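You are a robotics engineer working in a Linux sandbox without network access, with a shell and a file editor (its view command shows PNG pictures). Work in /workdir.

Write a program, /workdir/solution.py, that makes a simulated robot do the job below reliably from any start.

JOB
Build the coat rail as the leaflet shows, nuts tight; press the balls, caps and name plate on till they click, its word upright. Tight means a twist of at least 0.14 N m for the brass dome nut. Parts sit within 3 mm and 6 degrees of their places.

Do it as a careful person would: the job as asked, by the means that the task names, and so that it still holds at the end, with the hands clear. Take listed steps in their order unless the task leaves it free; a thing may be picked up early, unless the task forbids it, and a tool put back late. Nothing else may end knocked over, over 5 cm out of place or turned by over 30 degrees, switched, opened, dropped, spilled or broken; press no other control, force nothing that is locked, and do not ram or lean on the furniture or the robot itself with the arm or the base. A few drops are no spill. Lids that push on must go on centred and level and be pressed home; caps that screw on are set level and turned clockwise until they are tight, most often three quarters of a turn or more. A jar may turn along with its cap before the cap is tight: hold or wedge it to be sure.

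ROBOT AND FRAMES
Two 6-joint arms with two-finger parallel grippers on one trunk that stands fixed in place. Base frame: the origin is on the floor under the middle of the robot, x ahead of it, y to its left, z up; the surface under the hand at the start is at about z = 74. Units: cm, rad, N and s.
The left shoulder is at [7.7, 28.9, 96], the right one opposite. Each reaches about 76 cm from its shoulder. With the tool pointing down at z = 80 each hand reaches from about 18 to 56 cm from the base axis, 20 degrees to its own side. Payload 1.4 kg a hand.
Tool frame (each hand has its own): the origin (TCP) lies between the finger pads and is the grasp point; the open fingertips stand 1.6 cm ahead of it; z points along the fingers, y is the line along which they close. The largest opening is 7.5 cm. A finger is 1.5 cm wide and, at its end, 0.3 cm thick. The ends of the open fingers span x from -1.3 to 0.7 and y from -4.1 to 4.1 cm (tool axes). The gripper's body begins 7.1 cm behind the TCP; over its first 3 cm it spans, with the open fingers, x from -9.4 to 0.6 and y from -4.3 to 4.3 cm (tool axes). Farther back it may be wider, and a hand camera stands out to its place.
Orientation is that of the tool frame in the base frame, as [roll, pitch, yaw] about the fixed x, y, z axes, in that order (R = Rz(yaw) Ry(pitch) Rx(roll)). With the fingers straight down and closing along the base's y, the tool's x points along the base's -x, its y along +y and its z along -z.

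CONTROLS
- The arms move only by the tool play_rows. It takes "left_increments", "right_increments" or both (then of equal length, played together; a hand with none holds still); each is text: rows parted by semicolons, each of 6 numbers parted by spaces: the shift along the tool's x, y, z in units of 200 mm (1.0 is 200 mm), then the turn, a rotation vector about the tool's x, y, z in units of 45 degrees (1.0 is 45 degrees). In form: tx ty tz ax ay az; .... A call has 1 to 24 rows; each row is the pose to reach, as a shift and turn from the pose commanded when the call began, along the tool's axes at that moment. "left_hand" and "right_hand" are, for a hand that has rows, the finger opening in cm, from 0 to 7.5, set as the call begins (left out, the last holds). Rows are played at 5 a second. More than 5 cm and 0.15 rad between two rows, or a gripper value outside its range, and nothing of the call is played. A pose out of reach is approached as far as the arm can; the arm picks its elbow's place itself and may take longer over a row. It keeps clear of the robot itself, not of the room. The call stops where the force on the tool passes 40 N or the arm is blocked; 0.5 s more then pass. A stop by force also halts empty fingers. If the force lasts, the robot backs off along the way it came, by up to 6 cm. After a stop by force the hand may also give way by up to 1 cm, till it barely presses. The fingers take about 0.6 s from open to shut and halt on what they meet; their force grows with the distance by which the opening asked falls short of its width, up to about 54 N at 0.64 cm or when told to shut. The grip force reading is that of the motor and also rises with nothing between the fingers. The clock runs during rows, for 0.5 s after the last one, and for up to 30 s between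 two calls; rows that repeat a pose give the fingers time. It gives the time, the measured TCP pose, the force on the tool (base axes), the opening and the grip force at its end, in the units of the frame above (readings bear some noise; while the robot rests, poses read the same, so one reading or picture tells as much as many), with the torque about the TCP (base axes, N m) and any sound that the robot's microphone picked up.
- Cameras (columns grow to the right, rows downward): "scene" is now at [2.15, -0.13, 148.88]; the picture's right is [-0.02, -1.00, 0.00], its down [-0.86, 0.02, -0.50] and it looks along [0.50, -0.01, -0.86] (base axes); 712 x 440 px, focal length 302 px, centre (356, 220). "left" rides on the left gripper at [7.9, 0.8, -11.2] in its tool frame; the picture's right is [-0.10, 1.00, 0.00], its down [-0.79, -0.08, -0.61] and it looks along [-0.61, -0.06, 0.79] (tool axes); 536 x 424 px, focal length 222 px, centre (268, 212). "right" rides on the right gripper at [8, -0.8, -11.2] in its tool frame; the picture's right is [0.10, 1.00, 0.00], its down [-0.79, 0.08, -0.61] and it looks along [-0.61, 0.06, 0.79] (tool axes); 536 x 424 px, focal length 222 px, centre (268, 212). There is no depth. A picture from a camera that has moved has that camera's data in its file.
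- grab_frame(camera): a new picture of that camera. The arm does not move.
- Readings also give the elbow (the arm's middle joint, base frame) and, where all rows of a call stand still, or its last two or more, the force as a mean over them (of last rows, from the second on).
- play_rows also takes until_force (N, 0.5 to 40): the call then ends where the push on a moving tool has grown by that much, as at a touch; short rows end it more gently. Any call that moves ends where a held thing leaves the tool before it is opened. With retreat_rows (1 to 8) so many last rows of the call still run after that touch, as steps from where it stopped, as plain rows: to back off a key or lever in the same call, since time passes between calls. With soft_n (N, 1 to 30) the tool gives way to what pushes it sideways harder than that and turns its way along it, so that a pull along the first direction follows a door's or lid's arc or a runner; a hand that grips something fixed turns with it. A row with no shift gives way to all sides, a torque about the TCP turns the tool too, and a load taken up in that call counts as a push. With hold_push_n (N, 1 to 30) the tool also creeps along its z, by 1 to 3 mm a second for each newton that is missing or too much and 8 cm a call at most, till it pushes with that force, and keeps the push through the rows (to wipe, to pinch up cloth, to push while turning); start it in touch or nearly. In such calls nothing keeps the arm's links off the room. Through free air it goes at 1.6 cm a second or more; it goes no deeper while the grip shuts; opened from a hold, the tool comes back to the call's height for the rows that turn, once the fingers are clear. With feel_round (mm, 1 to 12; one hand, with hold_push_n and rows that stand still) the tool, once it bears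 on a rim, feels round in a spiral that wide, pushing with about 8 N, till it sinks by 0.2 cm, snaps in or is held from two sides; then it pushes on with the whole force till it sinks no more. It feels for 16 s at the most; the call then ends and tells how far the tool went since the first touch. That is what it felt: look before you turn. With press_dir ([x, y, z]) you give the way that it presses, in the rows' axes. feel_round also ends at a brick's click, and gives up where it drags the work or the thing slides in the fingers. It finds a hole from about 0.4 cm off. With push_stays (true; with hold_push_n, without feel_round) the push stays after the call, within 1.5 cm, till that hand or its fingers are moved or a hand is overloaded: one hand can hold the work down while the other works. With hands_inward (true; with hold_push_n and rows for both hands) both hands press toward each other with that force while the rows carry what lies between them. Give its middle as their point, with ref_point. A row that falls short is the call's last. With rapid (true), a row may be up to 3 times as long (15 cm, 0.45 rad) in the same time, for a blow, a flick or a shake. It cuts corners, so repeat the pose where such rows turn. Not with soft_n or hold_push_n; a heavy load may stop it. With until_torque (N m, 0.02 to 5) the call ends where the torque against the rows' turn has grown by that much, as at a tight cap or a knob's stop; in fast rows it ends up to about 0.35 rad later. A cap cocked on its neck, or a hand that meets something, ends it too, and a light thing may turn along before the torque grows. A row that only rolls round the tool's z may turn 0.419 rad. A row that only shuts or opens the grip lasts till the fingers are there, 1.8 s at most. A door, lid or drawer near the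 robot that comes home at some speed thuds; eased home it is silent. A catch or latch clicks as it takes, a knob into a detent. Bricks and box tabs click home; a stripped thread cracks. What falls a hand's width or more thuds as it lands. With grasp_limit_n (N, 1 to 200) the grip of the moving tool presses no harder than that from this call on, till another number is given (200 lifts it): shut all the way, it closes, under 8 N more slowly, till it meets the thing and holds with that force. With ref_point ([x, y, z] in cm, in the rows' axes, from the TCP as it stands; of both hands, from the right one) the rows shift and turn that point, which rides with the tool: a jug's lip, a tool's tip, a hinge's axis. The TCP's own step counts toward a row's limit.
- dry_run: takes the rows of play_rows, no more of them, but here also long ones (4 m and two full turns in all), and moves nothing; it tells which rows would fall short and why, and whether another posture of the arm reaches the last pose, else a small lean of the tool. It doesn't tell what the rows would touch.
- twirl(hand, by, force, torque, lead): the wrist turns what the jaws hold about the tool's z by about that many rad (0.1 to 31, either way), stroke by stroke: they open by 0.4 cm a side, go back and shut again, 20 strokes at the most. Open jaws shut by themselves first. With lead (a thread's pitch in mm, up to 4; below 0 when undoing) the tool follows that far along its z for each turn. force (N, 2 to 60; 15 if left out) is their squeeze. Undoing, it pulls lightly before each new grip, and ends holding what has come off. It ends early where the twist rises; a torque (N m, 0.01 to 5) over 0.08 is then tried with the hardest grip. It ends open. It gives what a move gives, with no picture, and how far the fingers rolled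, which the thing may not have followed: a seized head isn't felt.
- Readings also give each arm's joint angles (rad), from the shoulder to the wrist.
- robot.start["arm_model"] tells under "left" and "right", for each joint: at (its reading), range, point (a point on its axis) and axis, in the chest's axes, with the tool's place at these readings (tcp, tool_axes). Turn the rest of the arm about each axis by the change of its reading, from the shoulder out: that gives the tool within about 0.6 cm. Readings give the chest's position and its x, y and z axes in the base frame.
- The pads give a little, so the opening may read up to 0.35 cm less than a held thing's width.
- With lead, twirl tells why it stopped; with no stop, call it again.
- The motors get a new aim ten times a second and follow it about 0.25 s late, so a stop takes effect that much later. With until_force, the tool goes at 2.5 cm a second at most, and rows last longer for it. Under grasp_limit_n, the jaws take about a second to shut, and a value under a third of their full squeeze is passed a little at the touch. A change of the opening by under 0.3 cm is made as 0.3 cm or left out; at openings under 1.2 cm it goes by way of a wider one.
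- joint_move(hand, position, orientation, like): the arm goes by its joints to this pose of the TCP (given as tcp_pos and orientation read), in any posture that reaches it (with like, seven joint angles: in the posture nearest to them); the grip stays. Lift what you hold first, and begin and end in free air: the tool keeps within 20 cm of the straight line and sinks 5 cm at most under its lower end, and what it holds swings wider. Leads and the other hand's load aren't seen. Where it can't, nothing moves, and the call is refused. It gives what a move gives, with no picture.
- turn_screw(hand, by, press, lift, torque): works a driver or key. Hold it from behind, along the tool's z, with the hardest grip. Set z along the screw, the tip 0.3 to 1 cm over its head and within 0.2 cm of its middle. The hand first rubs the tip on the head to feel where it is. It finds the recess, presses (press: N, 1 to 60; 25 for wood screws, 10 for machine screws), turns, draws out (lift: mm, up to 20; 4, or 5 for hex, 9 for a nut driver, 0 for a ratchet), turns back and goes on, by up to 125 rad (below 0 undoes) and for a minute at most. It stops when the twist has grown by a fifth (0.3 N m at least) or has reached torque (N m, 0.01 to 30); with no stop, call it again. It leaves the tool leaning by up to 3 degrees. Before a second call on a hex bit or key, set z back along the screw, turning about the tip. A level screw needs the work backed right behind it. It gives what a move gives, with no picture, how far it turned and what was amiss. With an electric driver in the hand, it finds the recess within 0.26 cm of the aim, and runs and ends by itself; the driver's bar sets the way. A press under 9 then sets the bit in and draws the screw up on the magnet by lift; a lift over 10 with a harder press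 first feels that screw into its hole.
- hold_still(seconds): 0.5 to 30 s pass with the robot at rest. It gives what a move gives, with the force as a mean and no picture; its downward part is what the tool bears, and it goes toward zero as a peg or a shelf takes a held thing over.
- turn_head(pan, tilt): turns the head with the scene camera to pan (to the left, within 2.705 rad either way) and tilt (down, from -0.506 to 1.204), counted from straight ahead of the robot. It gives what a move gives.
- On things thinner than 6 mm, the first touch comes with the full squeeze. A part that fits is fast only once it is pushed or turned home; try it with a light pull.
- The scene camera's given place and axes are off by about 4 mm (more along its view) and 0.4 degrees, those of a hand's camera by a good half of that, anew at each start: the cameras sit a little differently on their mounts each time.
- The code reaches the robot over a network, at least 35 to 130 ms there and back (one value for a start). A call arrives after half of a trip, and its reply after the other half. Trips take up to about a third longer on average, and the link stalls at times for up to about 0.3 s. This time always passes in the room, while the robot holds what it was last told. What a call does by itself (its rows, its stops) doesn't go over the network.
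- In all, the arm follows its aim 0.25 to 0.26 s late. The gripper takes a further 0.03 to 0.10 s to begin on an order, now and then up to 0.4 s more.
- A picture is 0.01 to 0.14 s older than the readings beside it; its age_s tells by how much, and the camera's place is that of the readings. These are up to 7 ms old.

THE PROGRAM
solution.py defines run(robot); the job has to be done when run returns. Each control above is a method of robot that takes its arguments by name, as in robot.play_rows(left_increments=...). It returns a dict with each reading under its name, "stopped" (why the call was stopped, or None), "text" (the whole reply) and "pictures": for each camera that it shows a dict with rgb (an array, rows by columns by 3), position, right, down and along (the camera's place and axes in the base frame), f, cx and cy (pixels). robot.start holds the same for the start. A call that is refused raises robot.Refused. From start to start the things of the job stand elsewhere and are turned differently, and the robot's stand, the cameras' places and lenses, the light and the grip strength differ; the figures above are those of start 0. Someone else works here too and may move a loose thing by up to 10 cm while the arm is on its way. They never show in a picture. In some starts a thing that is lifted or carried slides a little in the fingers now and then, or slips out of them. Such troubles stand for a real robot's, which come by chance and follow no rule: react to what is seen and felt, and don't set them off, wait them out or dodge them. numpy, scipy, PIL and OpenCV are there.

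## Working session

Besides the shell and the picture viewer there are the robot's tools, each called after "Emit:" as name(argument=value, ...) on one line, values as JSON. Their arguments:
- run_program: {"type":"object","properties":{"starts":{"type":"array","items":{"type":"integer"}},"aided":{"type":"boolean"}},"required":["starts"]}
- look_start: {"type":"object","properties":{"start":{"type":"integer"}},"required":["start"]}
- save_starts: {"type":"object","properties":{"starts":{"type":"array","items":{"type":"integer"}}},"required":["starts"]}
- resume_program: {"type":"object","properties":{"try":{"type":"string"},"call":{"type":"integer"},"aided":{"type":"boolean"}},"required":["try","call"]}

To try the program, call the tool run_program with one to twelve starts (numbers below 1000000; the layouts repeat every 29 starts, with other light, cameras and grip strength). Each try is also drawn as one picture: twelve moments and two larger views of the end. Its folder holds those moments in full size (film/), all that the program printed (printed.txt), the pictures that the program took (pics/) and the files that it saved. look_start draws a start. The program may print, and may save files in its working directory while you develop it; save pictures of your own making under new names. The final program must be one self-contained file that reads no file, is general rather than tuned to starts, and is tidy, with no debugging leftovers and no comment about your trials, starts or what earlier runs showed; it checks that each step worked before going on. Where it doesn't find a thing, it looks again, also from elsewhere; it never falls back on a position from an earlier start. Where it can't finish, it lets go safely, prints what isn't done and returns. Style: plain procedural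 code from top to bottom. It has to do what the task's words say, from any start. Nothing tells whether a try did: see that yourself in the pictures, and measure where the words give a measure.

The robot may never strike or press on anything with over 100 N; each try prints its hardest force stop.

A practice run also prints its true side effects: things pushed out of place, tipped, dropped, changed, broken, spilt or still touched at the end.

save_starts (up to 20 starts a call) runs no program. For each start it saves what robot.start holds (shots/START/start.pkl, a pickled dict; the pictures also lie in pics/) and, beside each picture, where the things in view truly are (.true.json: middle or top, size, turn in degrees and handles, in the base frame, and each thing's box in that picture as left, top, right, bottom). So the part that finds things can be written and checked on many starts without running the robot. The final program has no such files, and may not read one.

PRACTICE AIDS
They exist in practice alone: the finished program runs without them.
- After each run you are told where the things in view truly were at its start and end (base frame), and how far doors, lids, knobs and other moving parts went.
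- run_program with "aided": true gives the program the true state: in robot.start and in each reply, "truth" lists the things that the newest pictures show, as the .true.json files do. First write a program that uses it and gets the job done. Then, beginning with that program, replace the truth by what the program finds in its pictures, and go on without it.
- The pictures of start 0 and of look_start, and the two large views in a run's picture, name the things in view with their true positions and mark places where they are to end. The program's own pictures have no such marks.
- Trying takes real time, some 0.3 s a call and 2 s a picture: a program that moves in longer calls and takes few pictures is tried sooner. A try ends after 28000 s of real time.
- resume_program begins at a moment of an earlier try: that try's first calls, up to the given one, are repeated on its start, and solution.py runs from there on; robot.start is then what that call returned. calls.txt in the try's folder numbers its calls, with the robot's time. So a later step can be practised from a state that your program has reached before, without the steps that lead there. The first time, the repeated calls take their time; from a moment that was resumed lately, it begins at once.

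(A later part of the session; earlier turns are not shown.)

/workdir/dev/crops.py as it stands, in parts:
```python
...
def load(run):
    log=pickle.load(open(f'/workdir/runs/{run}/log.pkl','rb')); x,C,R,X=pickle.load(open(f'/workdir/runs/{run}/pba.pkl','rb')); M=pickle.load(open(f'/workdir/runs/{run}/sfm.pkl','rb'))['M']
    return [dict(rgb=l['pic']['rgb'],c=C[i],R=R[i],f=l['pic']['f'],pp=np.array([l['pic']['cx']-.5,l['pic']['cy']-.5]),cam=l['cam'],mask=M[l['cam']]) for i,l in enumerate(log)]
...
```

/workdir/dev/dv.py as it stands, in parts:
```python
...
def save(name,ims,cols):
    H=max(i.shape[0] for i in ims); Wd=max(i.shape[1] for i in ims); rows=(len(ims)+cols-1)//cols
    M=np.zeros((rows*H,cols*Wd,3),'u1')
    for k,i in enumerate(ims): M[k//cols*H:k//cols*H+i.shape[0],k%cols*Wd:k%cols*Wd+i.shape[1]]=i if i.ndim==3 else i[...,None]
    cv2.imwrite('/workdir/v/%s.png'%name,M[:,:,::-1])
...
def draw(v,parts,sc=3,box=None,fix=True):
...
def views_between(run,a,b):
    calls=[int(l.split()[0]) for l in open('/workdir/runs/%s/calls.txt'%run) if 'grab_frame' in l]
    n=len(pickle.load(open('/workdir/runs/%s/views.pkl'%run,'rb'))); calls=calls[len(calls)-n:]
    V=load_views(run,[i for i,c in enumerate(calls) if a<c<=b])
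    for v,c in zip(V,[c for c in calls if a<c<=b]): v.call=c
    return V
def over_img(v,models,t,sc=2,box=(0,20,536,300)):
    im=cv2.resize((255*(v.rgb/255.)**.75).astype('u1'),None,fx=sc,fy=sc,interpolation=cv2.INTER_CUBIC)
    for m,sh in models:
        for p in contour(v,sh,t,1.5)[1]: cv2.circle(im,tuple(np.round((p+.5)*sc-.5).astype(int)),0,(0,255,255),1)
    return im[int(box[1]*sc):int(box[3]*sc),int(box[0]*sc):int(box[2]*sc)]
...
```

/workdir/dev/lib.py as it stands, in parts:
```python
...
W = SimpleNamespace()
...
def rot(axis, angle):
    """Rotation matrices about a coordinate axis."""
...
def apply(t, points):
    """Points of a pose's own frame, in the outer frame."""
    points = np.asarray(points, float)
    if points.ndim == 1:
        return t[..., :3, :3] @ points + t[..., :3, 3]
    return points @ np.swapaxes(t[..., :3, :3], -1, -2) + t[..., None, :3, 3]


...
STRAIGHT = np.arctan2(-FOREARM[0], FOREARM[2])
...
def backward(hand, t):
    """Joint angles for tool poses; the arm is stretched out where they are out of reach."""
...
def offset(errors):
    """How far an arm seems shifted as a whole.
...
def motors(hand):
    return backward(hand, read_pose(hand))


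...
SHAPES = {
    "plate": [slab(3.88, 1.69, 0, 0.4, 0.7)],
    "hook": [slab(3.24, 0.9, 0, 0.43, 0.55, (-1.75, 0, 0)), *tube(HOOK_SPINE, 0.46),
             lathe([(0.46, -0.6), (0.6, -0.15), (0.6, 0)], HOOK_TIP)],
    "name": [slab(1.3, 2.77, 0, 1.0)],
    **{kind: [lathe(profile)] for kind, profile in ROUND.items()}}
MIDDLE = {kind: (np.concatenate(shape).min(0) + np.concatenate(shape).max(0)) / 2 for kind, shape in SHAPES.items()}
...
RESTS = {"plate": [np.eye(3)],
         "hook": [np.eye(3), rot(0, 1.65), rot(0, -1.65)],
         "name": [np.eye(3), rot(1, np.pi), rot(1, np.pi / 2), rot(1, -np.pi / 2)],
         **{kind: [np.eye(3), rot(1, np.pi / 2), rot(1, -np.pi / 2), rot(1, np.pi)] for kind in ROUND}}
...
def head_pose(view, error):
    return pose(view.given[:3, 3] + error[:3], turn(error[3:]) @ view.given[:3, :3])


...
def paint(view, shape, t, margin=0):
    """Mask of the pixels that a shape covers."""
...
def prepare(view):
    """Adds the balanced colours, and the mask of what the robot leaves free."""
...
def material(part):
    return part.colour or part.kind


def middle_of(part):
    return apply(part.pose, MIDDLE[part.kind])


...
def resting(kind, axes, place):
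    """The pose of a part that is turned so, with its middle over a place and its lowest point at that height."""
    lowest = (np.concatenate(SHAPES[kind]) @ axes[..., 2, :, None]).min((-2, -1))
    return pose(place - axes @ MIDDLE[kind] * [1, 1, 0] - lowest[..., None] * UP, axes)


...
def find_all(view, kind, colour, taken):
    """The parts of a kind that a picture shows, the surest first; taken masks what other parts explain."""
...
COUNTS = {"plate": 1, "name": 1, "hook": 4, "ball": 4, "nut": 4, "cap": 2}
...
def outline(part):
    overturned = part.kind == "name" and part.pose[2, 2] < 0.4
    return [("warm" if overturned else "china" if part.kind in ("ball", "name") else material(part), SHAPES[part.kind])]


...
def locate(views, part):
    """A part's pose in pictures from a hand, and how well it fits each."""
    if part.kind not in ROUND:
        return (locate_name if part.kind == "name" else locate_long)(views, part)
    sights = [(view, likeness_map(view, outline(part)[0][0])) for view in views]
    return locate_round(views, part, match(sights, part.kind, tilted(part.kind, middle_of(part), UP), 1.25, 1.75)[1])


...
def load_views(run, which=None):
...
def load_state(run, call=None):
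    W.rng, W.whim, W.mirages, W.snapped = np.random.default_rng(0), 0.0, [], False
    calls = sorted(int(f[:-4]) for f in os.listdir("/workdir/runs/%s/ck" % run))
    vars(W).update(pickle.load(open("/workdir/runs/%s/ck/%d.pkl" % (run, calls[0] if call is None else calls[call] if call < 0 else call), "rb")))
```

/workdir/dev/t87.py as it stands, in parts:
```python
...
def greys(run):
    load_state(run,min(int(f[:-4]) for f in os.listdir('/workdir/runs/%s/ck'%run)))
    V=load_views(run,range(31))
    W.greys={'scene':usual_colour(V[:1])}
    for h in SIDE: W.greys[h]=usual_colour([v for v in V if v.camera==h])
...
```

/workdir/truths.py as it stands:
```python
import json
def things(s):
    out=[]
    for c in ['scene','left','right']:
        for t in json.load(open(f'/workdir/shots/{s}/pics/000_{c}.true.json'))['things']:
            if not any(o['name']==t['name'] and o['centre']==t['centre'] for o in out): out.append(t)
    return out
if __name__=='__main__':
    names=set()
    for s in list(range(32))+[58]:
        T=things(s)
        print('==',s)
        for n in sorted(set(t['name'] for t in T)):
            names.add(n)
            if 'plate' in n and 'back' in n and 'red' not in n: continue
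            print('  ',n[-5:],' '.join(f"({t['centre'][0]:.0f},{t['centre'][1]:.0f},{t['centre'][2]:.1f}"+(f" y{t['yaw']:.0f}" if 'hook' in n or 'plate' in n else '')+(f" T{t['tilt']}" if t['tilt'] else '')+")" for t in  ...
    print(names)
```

```bash
cd /workdir/dev; export OMP_NUM_THREADS=1 OPENBLAS_NUM_THREADS=1; cat > t94.py <<'E'
from dv import *
import glob
for d in sorted(sum([glob.glob('/workdir/runs/%s_start*'%r) for r in sys.argv[1].split(',')],[])):
    run=os.path.basename(d); load_state(run,-1); R=pickle.load(open(d+'/rows.pkl','rb')); out=[]; worst=9
    for what,call,hand,kind,aim,read,f,tq in R:
        q=backward(hand,aim); lack=(offset(W.errors[hand])@rot(2,q[0])[:,0])**2/51.6**2
        for nm,qq in (('aim',q),('read',backward(hand,read))):
            k=np.sin((qq[2]-STRAIGHT)/2)**2/np.sqrt(lack); worst=min(worst,k)
            if k<1.41: out.append('%d %s %s el %.2f k %.2f s %.1f'%(call,what.split()[0],nm,qq[2],k,np.sqrt(lack)*51.6))
    big=[l for l in open(d+'/log.txt') if 'out of reach' in l]
    print(run,'k %.1f'%worst,len(out),out[:5],'oor',len(big),[l[:12] for l in big[:6]])
E
python t94.py 037,038,043,048 | cut -c1-330; grep -n "folded\|motors_for" m*.py | cut -c1-170
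```

```text
037_start10 k 3.5 0 [] oor 0 []
037_start15 k 2.9 0 [] oor 0 []
037_start16 k 9.0 0 [] oor 0 []
037_start17 k 9.0 0 [] oor 0 []
037_start18 k 5.9 0 [] oor 0 []
037_start19 k 5.6 0 [] oor 0 []
037_start22 k 5.2 0 [] oor 0 []
037_start23 k 8.8 0 [] oor 0 []
037_start28 k 6.6 0 [] oor 0 []
037_start49 k 1.6 0 [] oor 0 []
037_start8 k 9.0 0 [] oor 0 []
037_start9 k 9.0 0 [] oor 0 []
038_start117 k 3.0 0 [] oor 0 []
038_start118 k 9.0 0 [] oor 0 []
038_start119 k 2.2 0 [] oor 0 []
038_start121 k 2.5 0 [] oor 0 []
038_start124 k 9.0 0 [] oor 0 []
038_start125 k 9.0 0 [] oor 0 []
038_start126 k 3.2 0 [] oor 0 []
038_start132 k 9.0 0 [] oor 0 []
038_start136 k 2.0 0 [] oor 0 []
038_start140 k 6.1 0 [] oor 0 []
038_start141 k 9.0 0 [] oor 0 []
038_start154 k 9.0 0 [] oor 0 []
043_start200 k 2.9 0 [] oor 0 []
043_start201 k 6.2 0 [] oor 0 []
043_start202 k 3.5 0 [] oor 0 []
043_start203 k 0.1 2 ['330 tap aim el 0.31 k 0.08 s 0.8', '330 tap read el 0.33 k 0.13 s 0.8'] oor 0 []
043_start204 k 2.9 0 [] oor 0 []
043_start205 k 9.0 0 [] oor 0 []
043_start206 k 2.1 0 [] oor 0 []
043_start207 k 2.1 0 [] oor 0 []
043_start208 k 4.4 0 [] oor 0 []
043_start209 k 7.8 0 [] oor 0 []
043_start210 k 9.0 0 [] oor 0 []
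043_start211 k 9.0 0 [] oor 0 []
048_start210 k 5.0 0 [] oor 0 []
048_start223 k 0.0 6 ['1571 started aim el 0.24 k 0.00 s 1.0', '1571 started read el 0.31 k 0.07 s 1.0', '1577 stroke aim el 0.24 k 0.00 s 1.0', '1577 stroke read el 0.43 k 0.47 s 1.0', '1579 stroke aim el 0.24 k 0.00 s 1.0'] oor 2 ['[1578 2510] ', '[1580 2516] ']
048_start225 k 6.4 0 [] oor 0 []
048_start500 k 5.9 0 [] oor 0 []
048_start512 k 4.9 0 [] oor 0 []
048_start517 k 4.9 0 [] oor 0 []
048_start524 k 9.0 0 [] oor 0 []
048_start531 k 9.0 0 [] oor 0 []
048_start535 k 3.2 0 [] oor 0 []
048_start560 k 7.7 0 [] oor 0 []
048_start567 k 9.0 0 [] oor 0 []
048_start575 k 8.0 0 [] oor 0 []
m1_base.py:173:def folded(q, errors, undo=False):
m1_base.py:189:    q = folded(q, errors) + errors[:6]
m1_base.py:198:def motors_for(hand, t):
m1_base.py:201:    return folded(q - sag(q) - errors[:6], errors, undo=True)
m1_base.py:252:    rows = forward(hand, motors_for(hand, np.asarray(path)))
m1_base.py:294:    q = motors_for(hand, t)
m7_space.py:85:    return np.where(apart > 20, joint_room(motors_for(hand, t)), -1)
m7_space.py:106:    q = motors_for(hand, shifted(t, by * UP + np.outer([0, -0.25, 0.25, -0.5, 0.5, -1, 1, -1.5], by * outward)))
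m7_space.py:107:    return q[np.argmax(joint_room(q) > 0)] if (joint_room(q) > 0).any() else motors_for(hand, t)
m7_space.py:117:        corners = np.array([motors_for(hand, start), raised(hand, start, rises[0]),
m7_space.py:118:                            raised(hand, target, rises[1]), motors_for(hand, target)])
m7_space.py:158:    return t[in_reach(hand, t, 0.08) & (np.abs(motors_for(hand, t)[:, 4]) < 0.45) & (ray[:, 2] < -0.3)]
m7_space.py:171:    q, last, chosen, steep = motors_for(hand, t), motors(hand), [], unit(eyes)[:, 2]
m7_space.py:229:        play(hand, joint_path(hand, np.array([motors(hand), motors_for(hand, parking(hand))]), 4.5, 0.14))
m91_handle.py:121:    path = path[np.cumprod(joint_room(motors_for(hand, path)) > 0) > 0]
```

```bash
cd /workdir/runs; awk -F'[][ ]' '$2>=312 && $2<=350' 043_start203/log.txt | cut -c1-200; cd ../dev; sed -n 76,140p m7_space.py; sed -n '/^def effort/,/^def /p' m90_plan.py; python - <<'E'
from dv import *
load_state('048_start223',1563); R=pickle.load(open('/workdir/runs/048_start223/rows.pkl','rb'))
print(offset(W.errors['right']),W.errors['right'][:6],backward('right',W.aim['right']),motors('right'))
for what,call,hand,kind,aim,read,f,tq in R:
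    if 1560<call<1660: print(call,what,backward(hand,aim),backward(hand,read),aim[:3,3],read[:3,3])
E
```

```text
[312 485]    held [-0.056  0.003  0.048] [-0.002 -0.001 -0.002] [0.555] 3.290
[312 485]    hover [-0.076  0.038  2.017 -0.076  0.021  1.987] [0.135 0.139 0.074] 0.535 yaw -0 pitch 29
[314 486]    held [-0.054  0.003  0.049] [-0.001 -0.001 -0.002] [0.544] 3.290
[314 486]    hover [0.049 0.167 1.757 0.049 0.164 1.745] [0.014 0.042 0.026] 0.532 yaw 0 pitch 30
[316 487]    held [-0.065  0.004  0.056] [-0.002  0.002 -0.002] [0.554] 3.290
[316 487]    hover [0.197 0.045 2.754 0.197 0.048 2.754] [-0.156  0.066 -0.177] 0.550 yaw 0 pitch 30
[318 488]    held [-0.054  0.004  0.05 ] [-0.002 -0.001 -0.003] [0.56] 3.290
[318 488]    hover [-0.182  0.225  2.054 -0.182  0.224  2.04 ] [-0.032 -0.085  0.044] 0.528 yaw 0 pitch 30
[320 488]    held [-0.068  0.002  0.126] [-0.002  0.022 -0.002] [0.557] 3.290
[320 488]    hover [ 0.187 -0.141  2.513  0.186 -0.137  2.575] [-0.101 -0.081 -0.065] 0.548 yaw 0 pitch 30
[322 490]    held [-0.057  0.003  0.058] [-0.003  0.016 -0.002] [0.516] 3.290
[322 490]    hover [-18.16   14.373  -0.845 -18.161  14.377  -0.764] [ 0.008  0.011 -0.002] 0.040 yaw 0 pitch 31
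[324 490]    held [-0.059  0.008  0.052] [-0.004  0.015 -0.004] [0.555] 3.290
[324 490]    hover [-1.058 -0.078  2.29  -1.059 -0.09   2.249] [ 0.092  0.797 -0.318] 0.387 yaw 0 pitch 28
[326 491]    held [-0.066  0.003  0.038] [-0.004  0.011 -0.002] [0.566] 3.290
[326 491]    hover [-0.056  1.135  1.726 -0.057  1.164  1.673] [-0.128 -0.116 -0.054] 0.147 yaw 1 pitch 28
[328 492]    held [-0.069  0.006  0.064] [-0.003  0.021 -0.003] [0.555] 3.290
[328 492]    hover [-0.049 -0.002  2.322 -0.049 -0.009  2.352] [-0.018 -0.084  0.031] 0.538 yaw -0 pitch 29
[330 493]    held [-0.054  0.002  0.064] [-0.001  0.025 -0.001] [0.569] 3.290
[330 493]    hover [-0.907  0.824  2.871 -0.91   0.819  2.993] [-0.141 -0.108 -0.025] 0.094 yaw -0 pitch 31
[330 493] CHECKPOINT hover plate 3 call 330 cpu 59 real 582
[330 493]    tap 0 3.09 [-0.909  0.822  2.932] F [-2.4  0.9 11.4] T [ 0.01 -0.07 -0.02] gap 3.290
[332 496]    lower 0.200 [-3.953  3.29   1.4  ] [ 2.  -1.4 -0.5]
[333 496]    lower 0.400 [-4.035  3.291  1.251] [ 1.6 -0.9 -0.8]
[334 497]    lower 0.600 [-4.017  3.241  1.13 ] [ 0.6 -0.8  0.4]
[335 498]    lower 0.800 [-4.007  3.2    1.089] [ 1.8 -1.6 -0.3]
[336 499]    lower 1.000 [-3.977  3.24   0.969] [-0.2  0.5  0.5]
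[337 500]    lower 1.200 [-4.018  3.225  0.641] [-2.3  2.2 -0.3]
[338 500]    lower 1.400 [-3.966  3.312  0.551] [ 0.8 -1.  -0.7]
[339 501]    lower 1.600 [-3.993  3.247  0.322] [-0.1  2.3 -0.9]
[340 502]    lower 1.800 [-3.952  3.197  0.161] [-0.6  0.6  0.2]
[341 503]    lower 2.000 [-3.899  3.218  0.122] [0.  0.  2.9]
[341 503]    tap 1 0.12 [-3.899  3.218  0.122] F [0.  0.  2.9] T [ 0.07  0.03 -0.01] gap 3.290
[343 504]    pull [-0.223  0.267  0.158] [-0.5  0.  -0.5]
[344 505]    pull [-0.397  0.371  0.857] [-0.3  0.1 -1.1]
[346 506]    held [-0.063 -0.     0.061] [-0.002  0.021 -0.002] [0.599] 3.290
[346 506] TROUBLE the plate is not held fit for its seat 
[348 508]    pull [-0.321  0.269  0.021] [-0.2  0.3 -1.4]
[349 509]    pull [-0.364  0.233  0.807] [ 0.5 -0.4 -1.5]
[350 510]    put [38. 61. 74.] tilt 0 0 -0.203 -1.000 0.266
# --------------------------------------------------------------- travelling

def other(hand):
    return "right" if hand == "left" else "left"


def reach_room(hand, t):
    """How far the joints are from their ends at these poses; below 0 is out of reach or near the other hand."""
    apart = np.linalg.norm((t - parking(other(hand)))[..., :2, 3], axis=-1)
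    return np.where(apart > 20, joint_room(motors_for(hand, t)), -1)


def in_reach(hand, t, room=0.05):
    return reach_room(hand, t) > room


def joint_path(hand, corners, step, spin):
    """True poses along straight ways in the joints, spaced evenly in time."""
    fine = np.concatenate([np.linspace(a, b, 30, endpoint=False) for a, b in zip(corners, corners[1:])] + [corners[-1:]])
    shifts, turns = steps_between(true_pose(hand, fine))
    time = np.r_[0, np.cumsum(np.maximum(shifts / step, turns / spin) + 1e-9)]
    paces = np.arange(int(time[-1]) + 3)
    paces = np.minimum(np.minimum(0.5 + 0.5 * paces, 0.2 + 0.35 * paces[::-1]), 1)
    at = np.cumsum(paces) / paces.sum() * time[-1]
    return true_pose(hand, np.stack([np.interp(at, time, joint) for joint in fine.T], 1))


def raised(hand, t, by):
    """Joint angles with the tool that much higher, and drawn in or out as far as the reach requires."""
    outward = unit((t[:3, 3] - arm_base(hand)) * [1, 1, 0])
    q = motors_for(hand, shifted(t, by * UP + np.outer([0, -0.25, 0.25, -0.5, 0.5, -1, 1, -1.5], by * outward)))
    return q[np.argmax(joint_room(q) > 0)] if (joint_room(q) > 0).any() else motors_for(hand, t)


def route(hand, target, balls, boxes):
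    """The joint corners of the lowest way that keeps clear of the boxes, and by how much it does."""
    start, best = aimed(hand), (-np.inf, None)
    ends = np.minimum(clearance(np.array([start, target]), balls, boxes) - 0.25, 1.3)
    heights = np.array([start[2, 3], target[2, 3]])
    for level in [0, *(heights.min() + np.array([1.5, 3, 5, 7, 9, 12, 16, 20, 25]))]:
        rises = np.maximum(level - heights, 0)
        corners = np.array([motors_for(hand, start), raised(hand, start, rises[0]),
                            raised(hand, target, rises[1]), motors_for(hand, target)])
        path = joint_path(hand, corners, 0.8, 0.06)
        away = [np.linalg.norm(path[:, :3, 3] - end[:3, 3], axis=1) for end in (start, target)]
        needed = np.minimum(np.minimum(ends[0] + 0.1 * away[0], ends[1] + 0.1 * away[1]), 1.3)
        spare = (clearance(path, balls, boxes) - needed).min()
        if spare > best[0] + 0.05:
            best = spare, corners
        if spare > 0:
            break
    return best[1], best[0]


def travel(hand, target, opening=None):
    """Takes a hand to a pose over and round whatever is in the way."""
    if not in_reach(hand, target, 0):
        raise Trouble("a place is out of reach")
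    if W.working != hand:
        park()
        W.working = hand
    corners, spare = route(hand, target, carried_balls(hand, opening), obstacles())
    if spare < -1.2:
        raise Trouble("there is no clear way")
    path = joint_path(hand, corners, 3.0 if W.held else 4.5, 0.14)
def effort(hand, tools, widths, boxes, possible=True, rough=False):
    """How awkward it is to grip at these tool poses: above CRAMPED the fingers may scrape, infinite cannot be done."""
    cost = np.where(np.broadcast_to(possible, tools.shape[:-2]), 0.0, np.inf)
    for height in (0, 2.5):
        which = np.isfinite(cost)
        room = reach_room(hand, shifted(tools[which], height * UP))
        strain = 0.7 * ramp(room, 0.4, 0) + ramp(room, 0.15, 0.04)
        cost[which] += np.where(room > (0.005 if W.held else 0.04), strain, np.inf)
    for width in np.unique(widths):
        which = np.isfinite(cost) & (widths == width)
        if which.any():
            loose = hand_room(tools[which], width + 1.6, boxes, stride=3 if rough else 1)
            tight = loose if rough else hand_room(tools[which], width + 0.7, boxes, (0.3, 1.2, 2.4))
            scrape = np.where(tight > (0.12 if rough else -1), CRAMPED + 40 * (0.12 - tight), np.inf)
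            cost[which] += 2 * ramp(loose, 0.25, -0.2) + np.where(tight > 0.12, 0, scrape)
    return cost


def opening_for(t, width, boxes):
[ 1.154 -0.021 -0.411] [-0.002 -0.001 -0.002  0.039 -0.006 -0.022] [0.568 1.237 0.743 0.33  0.432 0.421] [0.568 1.236 0.738 0.336 0.433 0.422]
1571 started 0.23 0.00 0.23 [0.583 1.504 0.24  0.609 0.511 0.514] [0.588 1.437 0.31  0.533 0.539 0.505] [65.446  1.717 80.519] [66.38  2.19 83.36]
1577 stroke 0.0 0.00 0.24 True [0.585 1.496 0.24  0.621 0.52  0.518] [0.588 1.378 0.426 0.483 0.546 0.512] [65.355  1.635 80.925] [66.13  1.95 83.38]
1579 stroke 0.2 0.23 0.25 True [0.585 1.496 0.24  0.621 0.52  0.518] [0.589 1.487 0.24  0.626 0.586 0.49 ] [65.355  1.635 80.921] [65.52  0.79 81.76]
1614 started 0.23 0.00 0.23 [0.587 1.332 0.597 0.419 0.513 0.517] [0.588 1.329 0.585 0.416 0.54  0.51 ] [64.757  1.534 80.468] [65.12  1.37 81.27]
1636 started 0.23 0.00 0.23 [0.583 1.31  0.648 0.384 0.514 0.514] [0.583 1.294 0.667 0.369 0.519 0.512] [64.757  1.205 80.333] [64.87  1.19 80.9 ]
1641 stroke 0.0 -0.00 0.22 True [0.584 1.295 0.66  0.379 0.522 0.515] [0.583 1.289 0.668 0.367 0.516 0.509] [64.81   1.173 80.957] [64.93  1.28 81.18]
1643 stroke 0.2 0.00 0.23 True [0.584 1.295 0.66  0.379 0.522 0.515] [0.587 1.282 0.69  0.347 0.532 0.508] [64.81   1.173 80.953] [64.87  1.21 81.12]
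1645 stroke 0.5 0.00 0.22 True [0.584 1.295 0.661 0.379 0.522 0.515] [0.586 1.277 0.705 0.34  0.519 0.504] [64.809  1.173 80.95 ] [64.72  1.3  80.93]
1647 stroke 0.7 0.00 0.22 True [0.584 1.295 0.661 0.379 0.522 0.515] [0.585 1.283 0.694 0.35  0.52  0.509] [64.809  1.173 80.946] [64.74  1.24 80.84]
1649 stroke 0.9 0.00 0.23 True [0.584 1.295 0.661 0.379 0.522 0.515] [0.586 1.29  0.671 0.367 0.521 0.515] [64.809  1.173 80.943] [64.81  1.32 81.04]
1651 stroke 1.1 0.00 0.22 True [0.584 1.295 0.661 0.379 0.522 0.515] [0.584 1.288 0.68  0.364 0.513 0.506] [64.809  1.173 80.939] [64.71  1.26 80.81]
1653 stroke 1.3 0.00 0.23 True [0.584 1.295 0.661 0.379 0.522 0.515] [0.586 1.285 0.685 0.354 0.526 0.51 ] [64.809  1.173 80.936] [64.81  1.25 81.01]
1655 stroke 1.6 0.00 0.22 True [0.584 1.295 0.661 0.378 0.522 0.515] [0.584 1.276 0.706 0.339 0.518 0.499] [64.809  1.173 80.932] [64.78  1.18 80.95]
1657 stroke 1.8 0.00 0.22 True [0.584 1.295 0.661 0.378 0.522 0.515] [0.584 1.279 0.7   0.349 0.515 0.505] [64.809  1.173 80.929] [64.7   1.19 80.83]
1659 stroke 2.0 0.00 0.22 True [0.584 1.295 0.661 0.378 0.522 0.515] [0.585 1.282 0.692 0.351 0.522 0.507] [64.809  1.173 80.925] [64.77  1.21 80.95]
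```

```bash
cd /workdir/dev; export OMP_NUM_THREADS=1 OPENBLAS_NUM_THREADS=1; cp lib.py old/lib_048.py; mkdir -p old/048; cp m[0-9]*.py old/048/; grep -n "joint_room\|reach_room" m*.py | cut -c1-190; cat > t95.py <<'E'
from dv import *
ims=[]
run='048_start500'; load_state(run,535)
for a,b in ((535,544),(630,639)):
    V=[prepare(v) for v in views_between(run,a,b) if v.camera=='left'][-3:]
    part=SimpleNamespace(kind='hook',colour=None,pose=resting('hook',rot(2,np.radians(102))@RESTS['hook'][1],np.array([25.822,64.182,74.])))
    t,q=locate(V,part); print(apply(t,MIDDLE['hook']),q)
    for v in V: ims.append(over_img(v,outline(part),t,1,(0,0,536,330)))
save('a',ims,3)
E
python t95.py; grep "hook" ../runs/048_start210/log.txt | grep examine | cut -c1-150;  grep "hook" ../runs/048_start500/log.txt | grep examine | head -5 | cut -c1-150
```

```text
m1_base.py:204:def joint_room(q):
m7_space.py:82:def reach_room(hand, t):
m7_space.py:85:    return np.where(apart > 20, joint_room(motors_for(hand, t)), -1)
m7_space.py:89:    return reach_room(hand, t) > room
m7_space.py:107:    return q[np.argmax(joint_room(q) > 0)] if (joint_room(q) > 0).any() else motors_for(hand, t)
m90_plan.py:79:        room = reach_room(hand, shifted(tools[which], height * UP))
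m90_plan.py:303:    reach = reach_room(hand, paths).min(1)
m91_handle.py:121:    path = path[np.cumprod(joint_room(motors_for(hand, path)) > 0) > 0]
[26.009 64.577 74.794] [0.16  0.153 0.215]
[26.066 64.573 74.727] [0.122 0.173 0.223]
[396 663] examine left hook [25.295 44.138 77.   ] -> [25.347 44.226 77.034] tilt 0 yaw 13 [0.378 0.5   0.488]
[446 731] examine left hook [69.284 56.16  77.   ] -> [69.361 56.384 76.813] tilt 0 yaw -30 [0.543 0.421 0.349]
[467 760] examine left hook [55. 55. 77.] -> [54.944 54.855 76.937] tilt 0 yaw 30 [0.471 0.592 0.528]
[518 828] examine left hook [30.259 64.893 77.   ] -> [30.302 65.133 77.021] tilt 0 yaw 96 [0.559 0.438 0.57 ]
[567 903] examine left hook [41.7   70.775 77.   ] -> [41.704 70.82  77.013] tilt 0 yaw 87 [0.52  0.598 0.61 ]
[372 607] examine left hook [25.309 44.029 77.   ] -> [25.383 44.186 76.993] tilt 0 yaw 13 [0.494 0.486 0.488]
[422 684] examine left hook [69.502 56.262 77.   ] -> [69.274 56.077 77.095] tilt 0 yaw -29 [0.477 0.433 0.518]
[443 715] examine left hook [46. 57. 77.] -> [46.409 57.134 76.971] tilt 0 yaw -30 [0.557 0.595 0.504]
[495 793] examine left hook [41.651 70.724 77.   ] -> [41.616 70.834 76.909] tilt 0 yaw 87 [0.614 0.498 0.533]
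[544 867] examine left hook [25.822 64.182 74.835] -> [26.019 64.506 74.683] tilt 95 yaw 102 [0.15  0.076 0.237]
```

View /workdir/v/a.png

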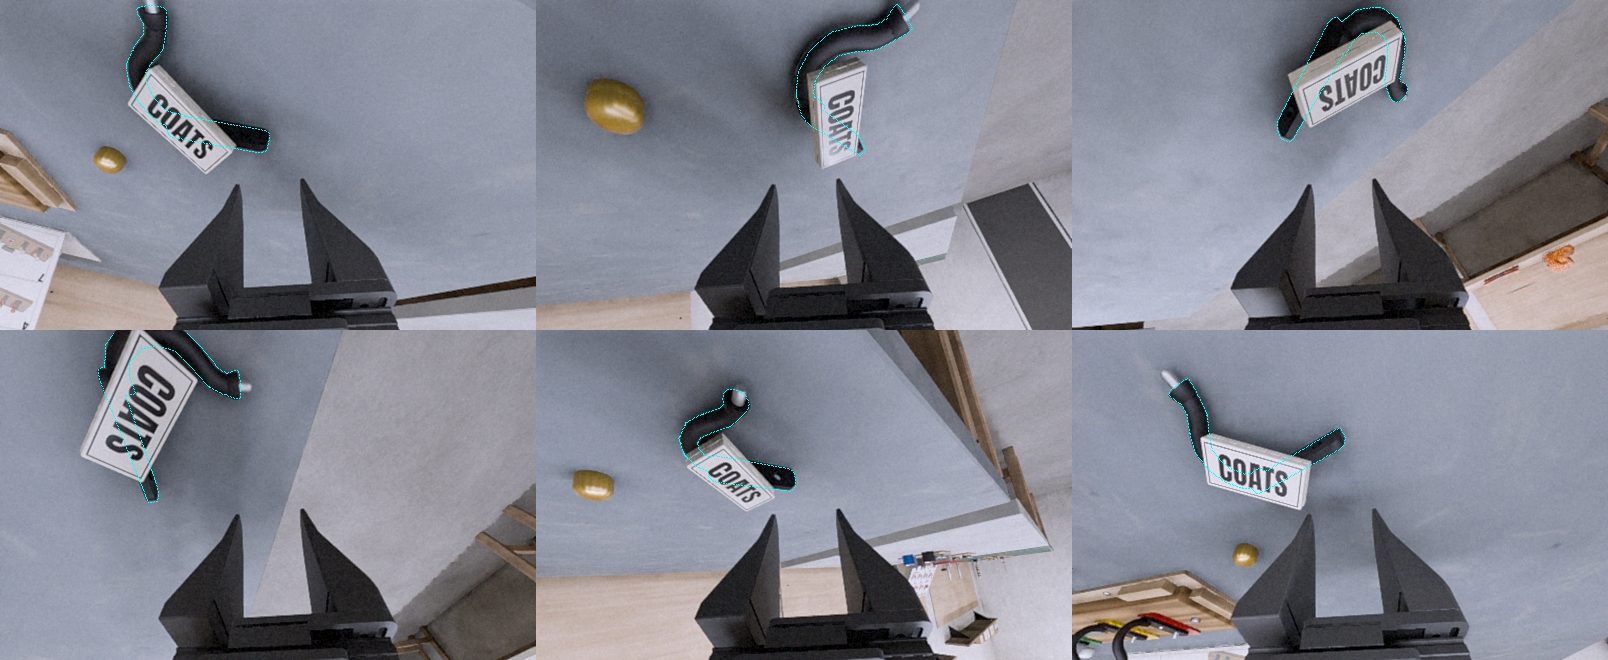

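```bash
cd /workdir/runs; awk -F'[][ ]' '$2>=60 && $2<=135' 048_start500/log.txt | grep -v "lower " | cut -c1-170; cd ../dev; sed -n '/^def free_places/,/^def /p' m90_plan.py; sed -n '/^def obstacles/,/^def /p' m7_space.py; cat > t96.py <<'E'
from dv import *
run='048_start500'; load_state(run)
v=prepare(load_views(run,[0])[0]); v.pose=head_pose(v,W.head_error); prepare(v)
print([(material(p),middle_of(p).round(0).tolist(),round(p.score,2)) for p in W.parts])
im=draw(v,W.parts,2); save('a',[im],1)
E
python t96.py
```

```text
[68 103] bundle 306 [(12, np.float64(-0.01)), (34, np.float64(0.01)), (79, np.float64(0.01))] [74 19 17 31 22 62 46 33 56 26 35 22 21 21 12 33 13  8 10  4 28 26 33 36 36 
[68 103] greys {'scene': array([104.914, 109.5  , 112.769]), 'left': array([117.084, 123.5  , 141.7  ]), 'right': array([118.251, 130.5  , 138.262])}
[68 103] rail [0.171 0.238 0.039] -0.001 [0.494 0.586 0.472 0.474 0.495 0.496 0.543 0.578 0.288 0.291 0.448 0.423 0.442 0.459 0.494]
[68 103] CHECKPOINT calibrated call 68 cpu 34 real 232
[76 152]    word [0.949 0.95  0.962]
[76 152] examine left name [58.763 19.987 74.5  ] -> [58.406 19.897 74.61 ] tilt 0 yaw 168 [0.949 0.95  0.962]
[76 152] plan left staged 2.587 7.040 yaw -12 pitch 20 [5.54]
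[78 156]    over [ 0.045  0.166 -0.013] 0.671
[80 158]    down [-0.048  0.003  0.055] [ 0.5 -0.9  0.4]
[81 160]    shut 5.470 5.540
[83 162]    held [ 0.02  -0.006 -0.042] [ 0.001 -0.03   0.002] [0.523] 5.470
[83 162]    put [28. 64. 74.] tilt 0 0 2.513 2.513 0.000
[85 169]    landed [ 0.159 -0.044  1.428] [-2.7 -2.8 25.1]
[97 200] examine left nut [57.613  5.023 74.85 ] -> [57.702  4.925 74.858] tilt 0 yaw 0 [0.58  0.559 0.638]
[97 200] plan left staged 2.675 3.640 yaw -60 pitch 30 [2.14]
[99 204]    over [0.082 0.169 0.019] 0.629
[102 206]    down [ 0.054  0.002 -0.092] [-0.5  1.2 -1.4]
[103 208]    shut 2.050 2.140
[105 209]    held [-0.015  0.     0.011] [-0.    -0.003 -0.   ] [0.605] 2.050
[105 209]    put [36. 57. 74.] tilt 0 0 2.513 2.513 0.000
[112 220]    landed [-0.028  0.024 -0.098] [-1.5 -0.2  4.7]
[124 254] examine left red [28.731 17.805 75.7  ] -> [28.543 17.849 75.715] tilt 0 yaw -2 [0.808 0.384 0.73 ]
[124 254] ASIDE nut [28.949 14.939 75.464]
[130 264] examine left nut [28.949 14.939 75.464] -> [28.99  15.008 75.441] tilt 0 yaw 0 [0.28  0.457 0.368]
def free_places(kind, axes, boxes):
    """A part's poses with these axes at well spread spots on the table, and how crowded it lies there."""
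    points = part_balls(kind, pose())
    spots = level_grid(pose([44, 0, TABLE]), 21, 66, 1).reshape(-1, 3)
    spots = spots[on_table(spots, 3.6) & (outness(spots) < 56)]
    room = clearance(pose(spots + 0.3 * UP), np.zeros((1, 4)), boxes[1:], 9)
    room = np.minimum(room, apply(inverse(W.table), spots)[:, 0] + TOP[0] - 1)
    liking, chosen = room - 0.03 * np.abs(spots[:, 1]) - 0.05 * spots[:, 0] + W.rng.random(len(room)) * W.whim, []
    # The spots that both hands reach are set closer together.
    for zone, count, spacing in ((np.abs(spots[:, 1]) < 15, 14, 4), (np.abs(spots[:, 1]) >= 15, 18, 9)):
        zone &= room > 2.2
        for _ in range(count):
            if zone.any():
                chosen.append(np.where(zone, liking, -np.inf).argmax())
                zone &= np.linalg.norm(spots - spots[chosen[-1]], axis=1) >= spacing
    places = resting(kind, axes, spots[chosen].reshape((-1,) + (1,) * (axes.ndim - 2) + (3,)))
    room = clearance(places, points, boxes[1:], 6)
    fits = (room > 1.1) & on_table(apply(places, points[:, :3]), 2.4).all(-1)
    return places, np.where(fits, ramp(room, 6, 1) + 1.5 * ramp(room, 2.2, 1.1), np.inf)


def staging(part, to_seat, boxes):
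def obstacles(*but):
    return fixed_boxes() + part_boxes(W.parts, *but)


def hand_balls(opening):
[('red', [29.0, 18.0, 76.0], np.float64(0.95)), ('yellow', [29.0, 32.0, 76.0], np.float64(0.89)), ('green', [28.0, 11.0, 76.0], np.float64(0.94)), ('blue', [29.0, 25.0, 76.0], np.float64(0.87)), ('name', [59.0, 20.0, 74.0], np.float64(0.89)), ('hook', [69.0, 56.0, 77.0], np.float64(0.83)), ('hook', [42.0, 71.0, 77.0], np.float64(0.77)), ('hook', [23.0, 93.0, 77.0], np.float64(0.69)), ('hook', [25.0, 44.0, 77.0], np.float64(0.65)), ('ball', [30.0, -6.0, 75.0], np.float64(0.96)), ('ball', [39.0, -25.0, 75.0], np.float64(0.96)), ('ball', [58.0, -2.0, 75.0], np.float64(0.89)), ('ball', [41.0, -8.0, 76.0], np.float64(0.72)), ('nut', [44.0, -23.0, 75.0], np.float64(0.87)), ('nut', [58.0, 5.0, 75.0], np.float64(0.7)), ('nut', [29.0, 14.0, 75.0], np.float64(0.45)), ('nut', [54.0, -16.0, 75.0], np.float64(0.39)), ('cap', [46.0, -15.0, 76.0], np.float64(0.89)), ('cap', [51.0, -4.0, 76.0], np.float64(0.87))]
```

View /workdir/v/a.png

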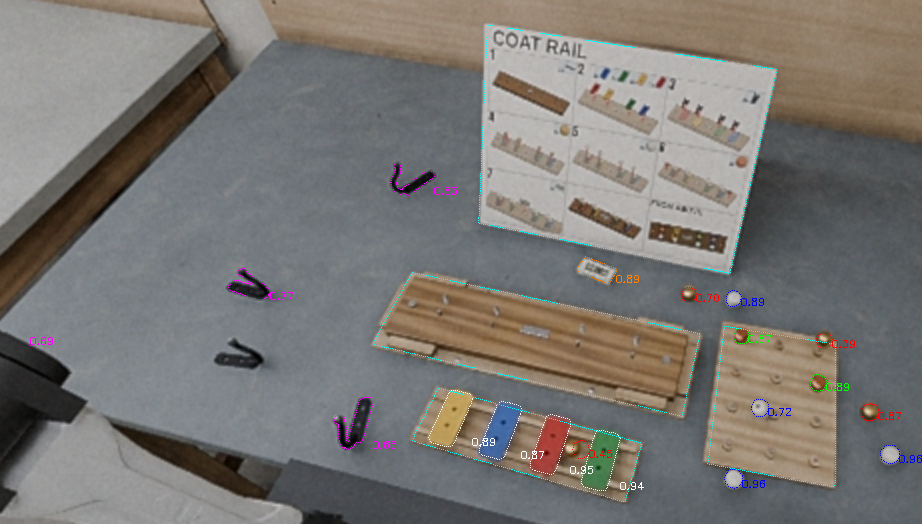

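```bash
cd /workdir/dev; export OMP_NUM_THREADS=1 OPENBLAS_NUM_THREADS=1; cat > t97.py <<'E'
from t87 import *
ims=[]
for d in sorted(sum([glob.glob('/workdir/runs/%s_start*'%r) for r in sys.argv[1].split(',')],[])):
    run=os.path.basename(d); greys(run); v=load_views(run,[0])[0]; v.pose=head_pose(v,W.head_error); prepare(v); txt=run[-3:]
    taken=np.zeros(v.free.shape,np.uint8)
    for p in W.parts:
        if material(p) in ('yellow','name'): taken|=paint(v,SHAPES[p.kind],p.pose,1)
    for kind in ('hook','ball','nut','cap'):
        F=find_all(v,kind,None,taken); n=COUNTS[kind]
        txt+=' | %s %s'%(kind[0],' '.join('%d'%(100*p.score) for p in F[:n][-2:]))+' /'+' '.join('%d(%d,%d)'%(100*p.score,*middle_of(p)[:2]) for p in F[n:n+2])
    print(txt,flush=True)
    if run[-3:] in ('500','524','201','560'):
        im=v.rgb.copy(); im[v.free==0,0]=200; ims.append(im)
if ims: save('a',ims,2)
E
python t97.py 038,043 > /tmp/a.txt & python t97.py 048; wait; cat /tmp/a.txt; python t97.py 048 >/dev/null
```

```text
210 | h 69 69 /43(39,-52) | b 83 82 /48(19,67) 47(24,95) | n 72 70 /46(27,8) 37(48,2) | c 85 85 /
223 | h 85 85 /43(53,-63) 42(47,-58) | b 69 63 / | n 97 96 / | c 96 95 /36(45,15) 35(45,13)
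225 | h 73 72 /46(51,-64) 41(53,-64) | b 77 74 / | n 92 82 / | c 96 95 /36(27,16) 35(27,14)
500 | h 65 64 /43(40,-52) | b 89 71 /37(26,100) 36(28,100) | n 44 39 / | c 88 87 /36(27,16) 35(25,19)
512 | h 78 69 / | b 93 90 / | n 71 55 /46(42,-6) 41(55,-16) | c 91 86 /39(30,18) 35(30,16)
517 | h 85 79 /37(80,4) | b 84 79 /35(30,96) | n 92 74 /44(26,15) | c 90 87 /42(24,24)
524 | h 70 67 /35(78,15) | b 91 84 /55(24,91) 54(27,52) | n 94 65 / | c 91 87 /
531 | h 81 67 /49(52,-64) 41(41,-54) | b 74 69 / | n 93 83 / | c 93 90 /40(45,11) 36(45,9)
535 | h 79 75 / | b 91 90 /39(24,72) 37(23,76) | n 83 77 /40(31,11) | c 91 87 /
560 | h 80 65 /45(51,-63) 38(46,-59) | b 74 66 / | n 92 74 /45(58,-11) 45(47,0) | c 90 89 /40(45,11) 38(45,9)
567 | h 74 68 /42(42,58) 40(38,-54) | b 88 82 /56(32,100) 53(26,100) | n 58 55 /46(43,2) 45(55,-13) | c 83 81 /42(28,22) 41(27,20)
575 | h 85 80 / | b 88 88 /44(37,41) 36(24,96) | n 89 68 /45(24,15) 42(27,15) | c 94 92 /44(24,24)
117 | h 72 69 / | b 83 73 /40(29,96) 39(39,96) | n 90 82 /50(36,4) 48(47,-2) | c 92 87 /41(33,15) 37(33,13)
118 | h 82 80 / | b 91 78 /62(27,101) 59(26,105) | n 90 54 / | c 92 91 /37(30,24)
119 | h 78 78 / | b 80 74 /43(23,73) 42(23,80) | n 91 67 /38(32,16) 35(42,21) | c 90 90 /
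121 | h 81 78 / | b 93 73 /56(19,64) 52(30,91) | n 89 53 /51(29,6) 51(56,-23) | c 79 74 /39(26,14) 38(26,16)
124 | h 82 82 /66(23,94) | b 88 78 /49(27,106) 46(24,85) | n 89 63 / | c 90 88 /
125 | h 77 52 /49(54,-69) 44(53,-63) | b 84 64 / | n 96 93 / | c 97 97 /37(44,9) 36(45,11)
126 | h 86 82 /40(53,-63) 40(48,-58) | b 92 80 / | n 97 54 /41(42,6) | c 90 88 /35(39,15)
132 | h 74 69 /43(42,58) | b 80 68 /53(42,46) | n 84 71 / | c 93 87 /
136 | h 83 78 /39(47,-59) 37(53,-64) | b 85 81 / | n 89 89 /39(45,6) 37(48,5) | c 94 93 /47(45,15) 45(47,12)
140 | h 86 85 /38(80,4) | b 83 77 / | n 76 66 / | c 94 91 /41(24,24)
141 | h 80 80 / | b 93 83 / | n 92 55 /40(40,28) 37(35,19) | c 90 86 /46(40,27) 41(40,29)
154 | h 80 77 /52(52,-64) 52(40,-53) | b 87 84 / | n 81 67 /46(43,1) 45(63,-32) | c 89 85 /49(45,11) 41(45,9)
200 | h 84 82 /59(53,-64) 49(56,-62) | b 91 85 /36(29,86) 35(27,86) | n 75 58 /40(33,-24) 38(31,-33) | c 91 90 /40(27,12) 40(27,14)
201 | h 88 81 /50(51,-64) 46(26,-68) | b 70 64 / | n 83 44 /39(38,-8) | c 96 94 /37(36,0) 36(36,2)
202 | h 79 68 /48(50,-63) 41(49,-60) | b 85 79 /43(37,31) | n 82 71 /39(25,-4) 35(37,-19) | c 90 81 /
203 | h 78 76 /37(48,-60) 35(36,-68) | b 66 56 / | n 76 75 / | c 96 95 /
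204 | h 77 76 / | b 81 79 /49(29,97) 40(39,97) | n 94 78 /49(35,4) 40(37,4) | c 91 87 /
205 | h 82 72 / | b 93 88 /67(27,106) 60(25,95) | n 56 46 /45(43,-9) 41(55,-3) | c 71 60 /37(24,27) 35(24,25)
206 | h 81 78 / | b 87 84 /49(32,101) 49(23,80) | n 91 52 /41(42,3) 41(34,16) | c 92 89 /39(31,25) 37(31,27)
207 | h 78 64 /38(39,-52) | b 81 79 /51(28,91) 45(28,80) | n 85 83 /41(38,18) 36(50,-16) | c 71 64 /
208 | h 83 80 / | b 87 42 / | n 85 72 / | c 93 92 /
209 | h 75 67 /44(83,0) | b 83 76 / | n 86 78 / | c 91 86 /
210 | h 71 68 /39(40,-52) | b 83 82 /46(18,59) 45(19,54) | n 73 70 /45(28,7) 44(48,2) | c 85 84 /
211 | h 76 74 / | b 89 83 /43(23,85) 39(23,81) | n 87 61 / | c 91 88 /
```

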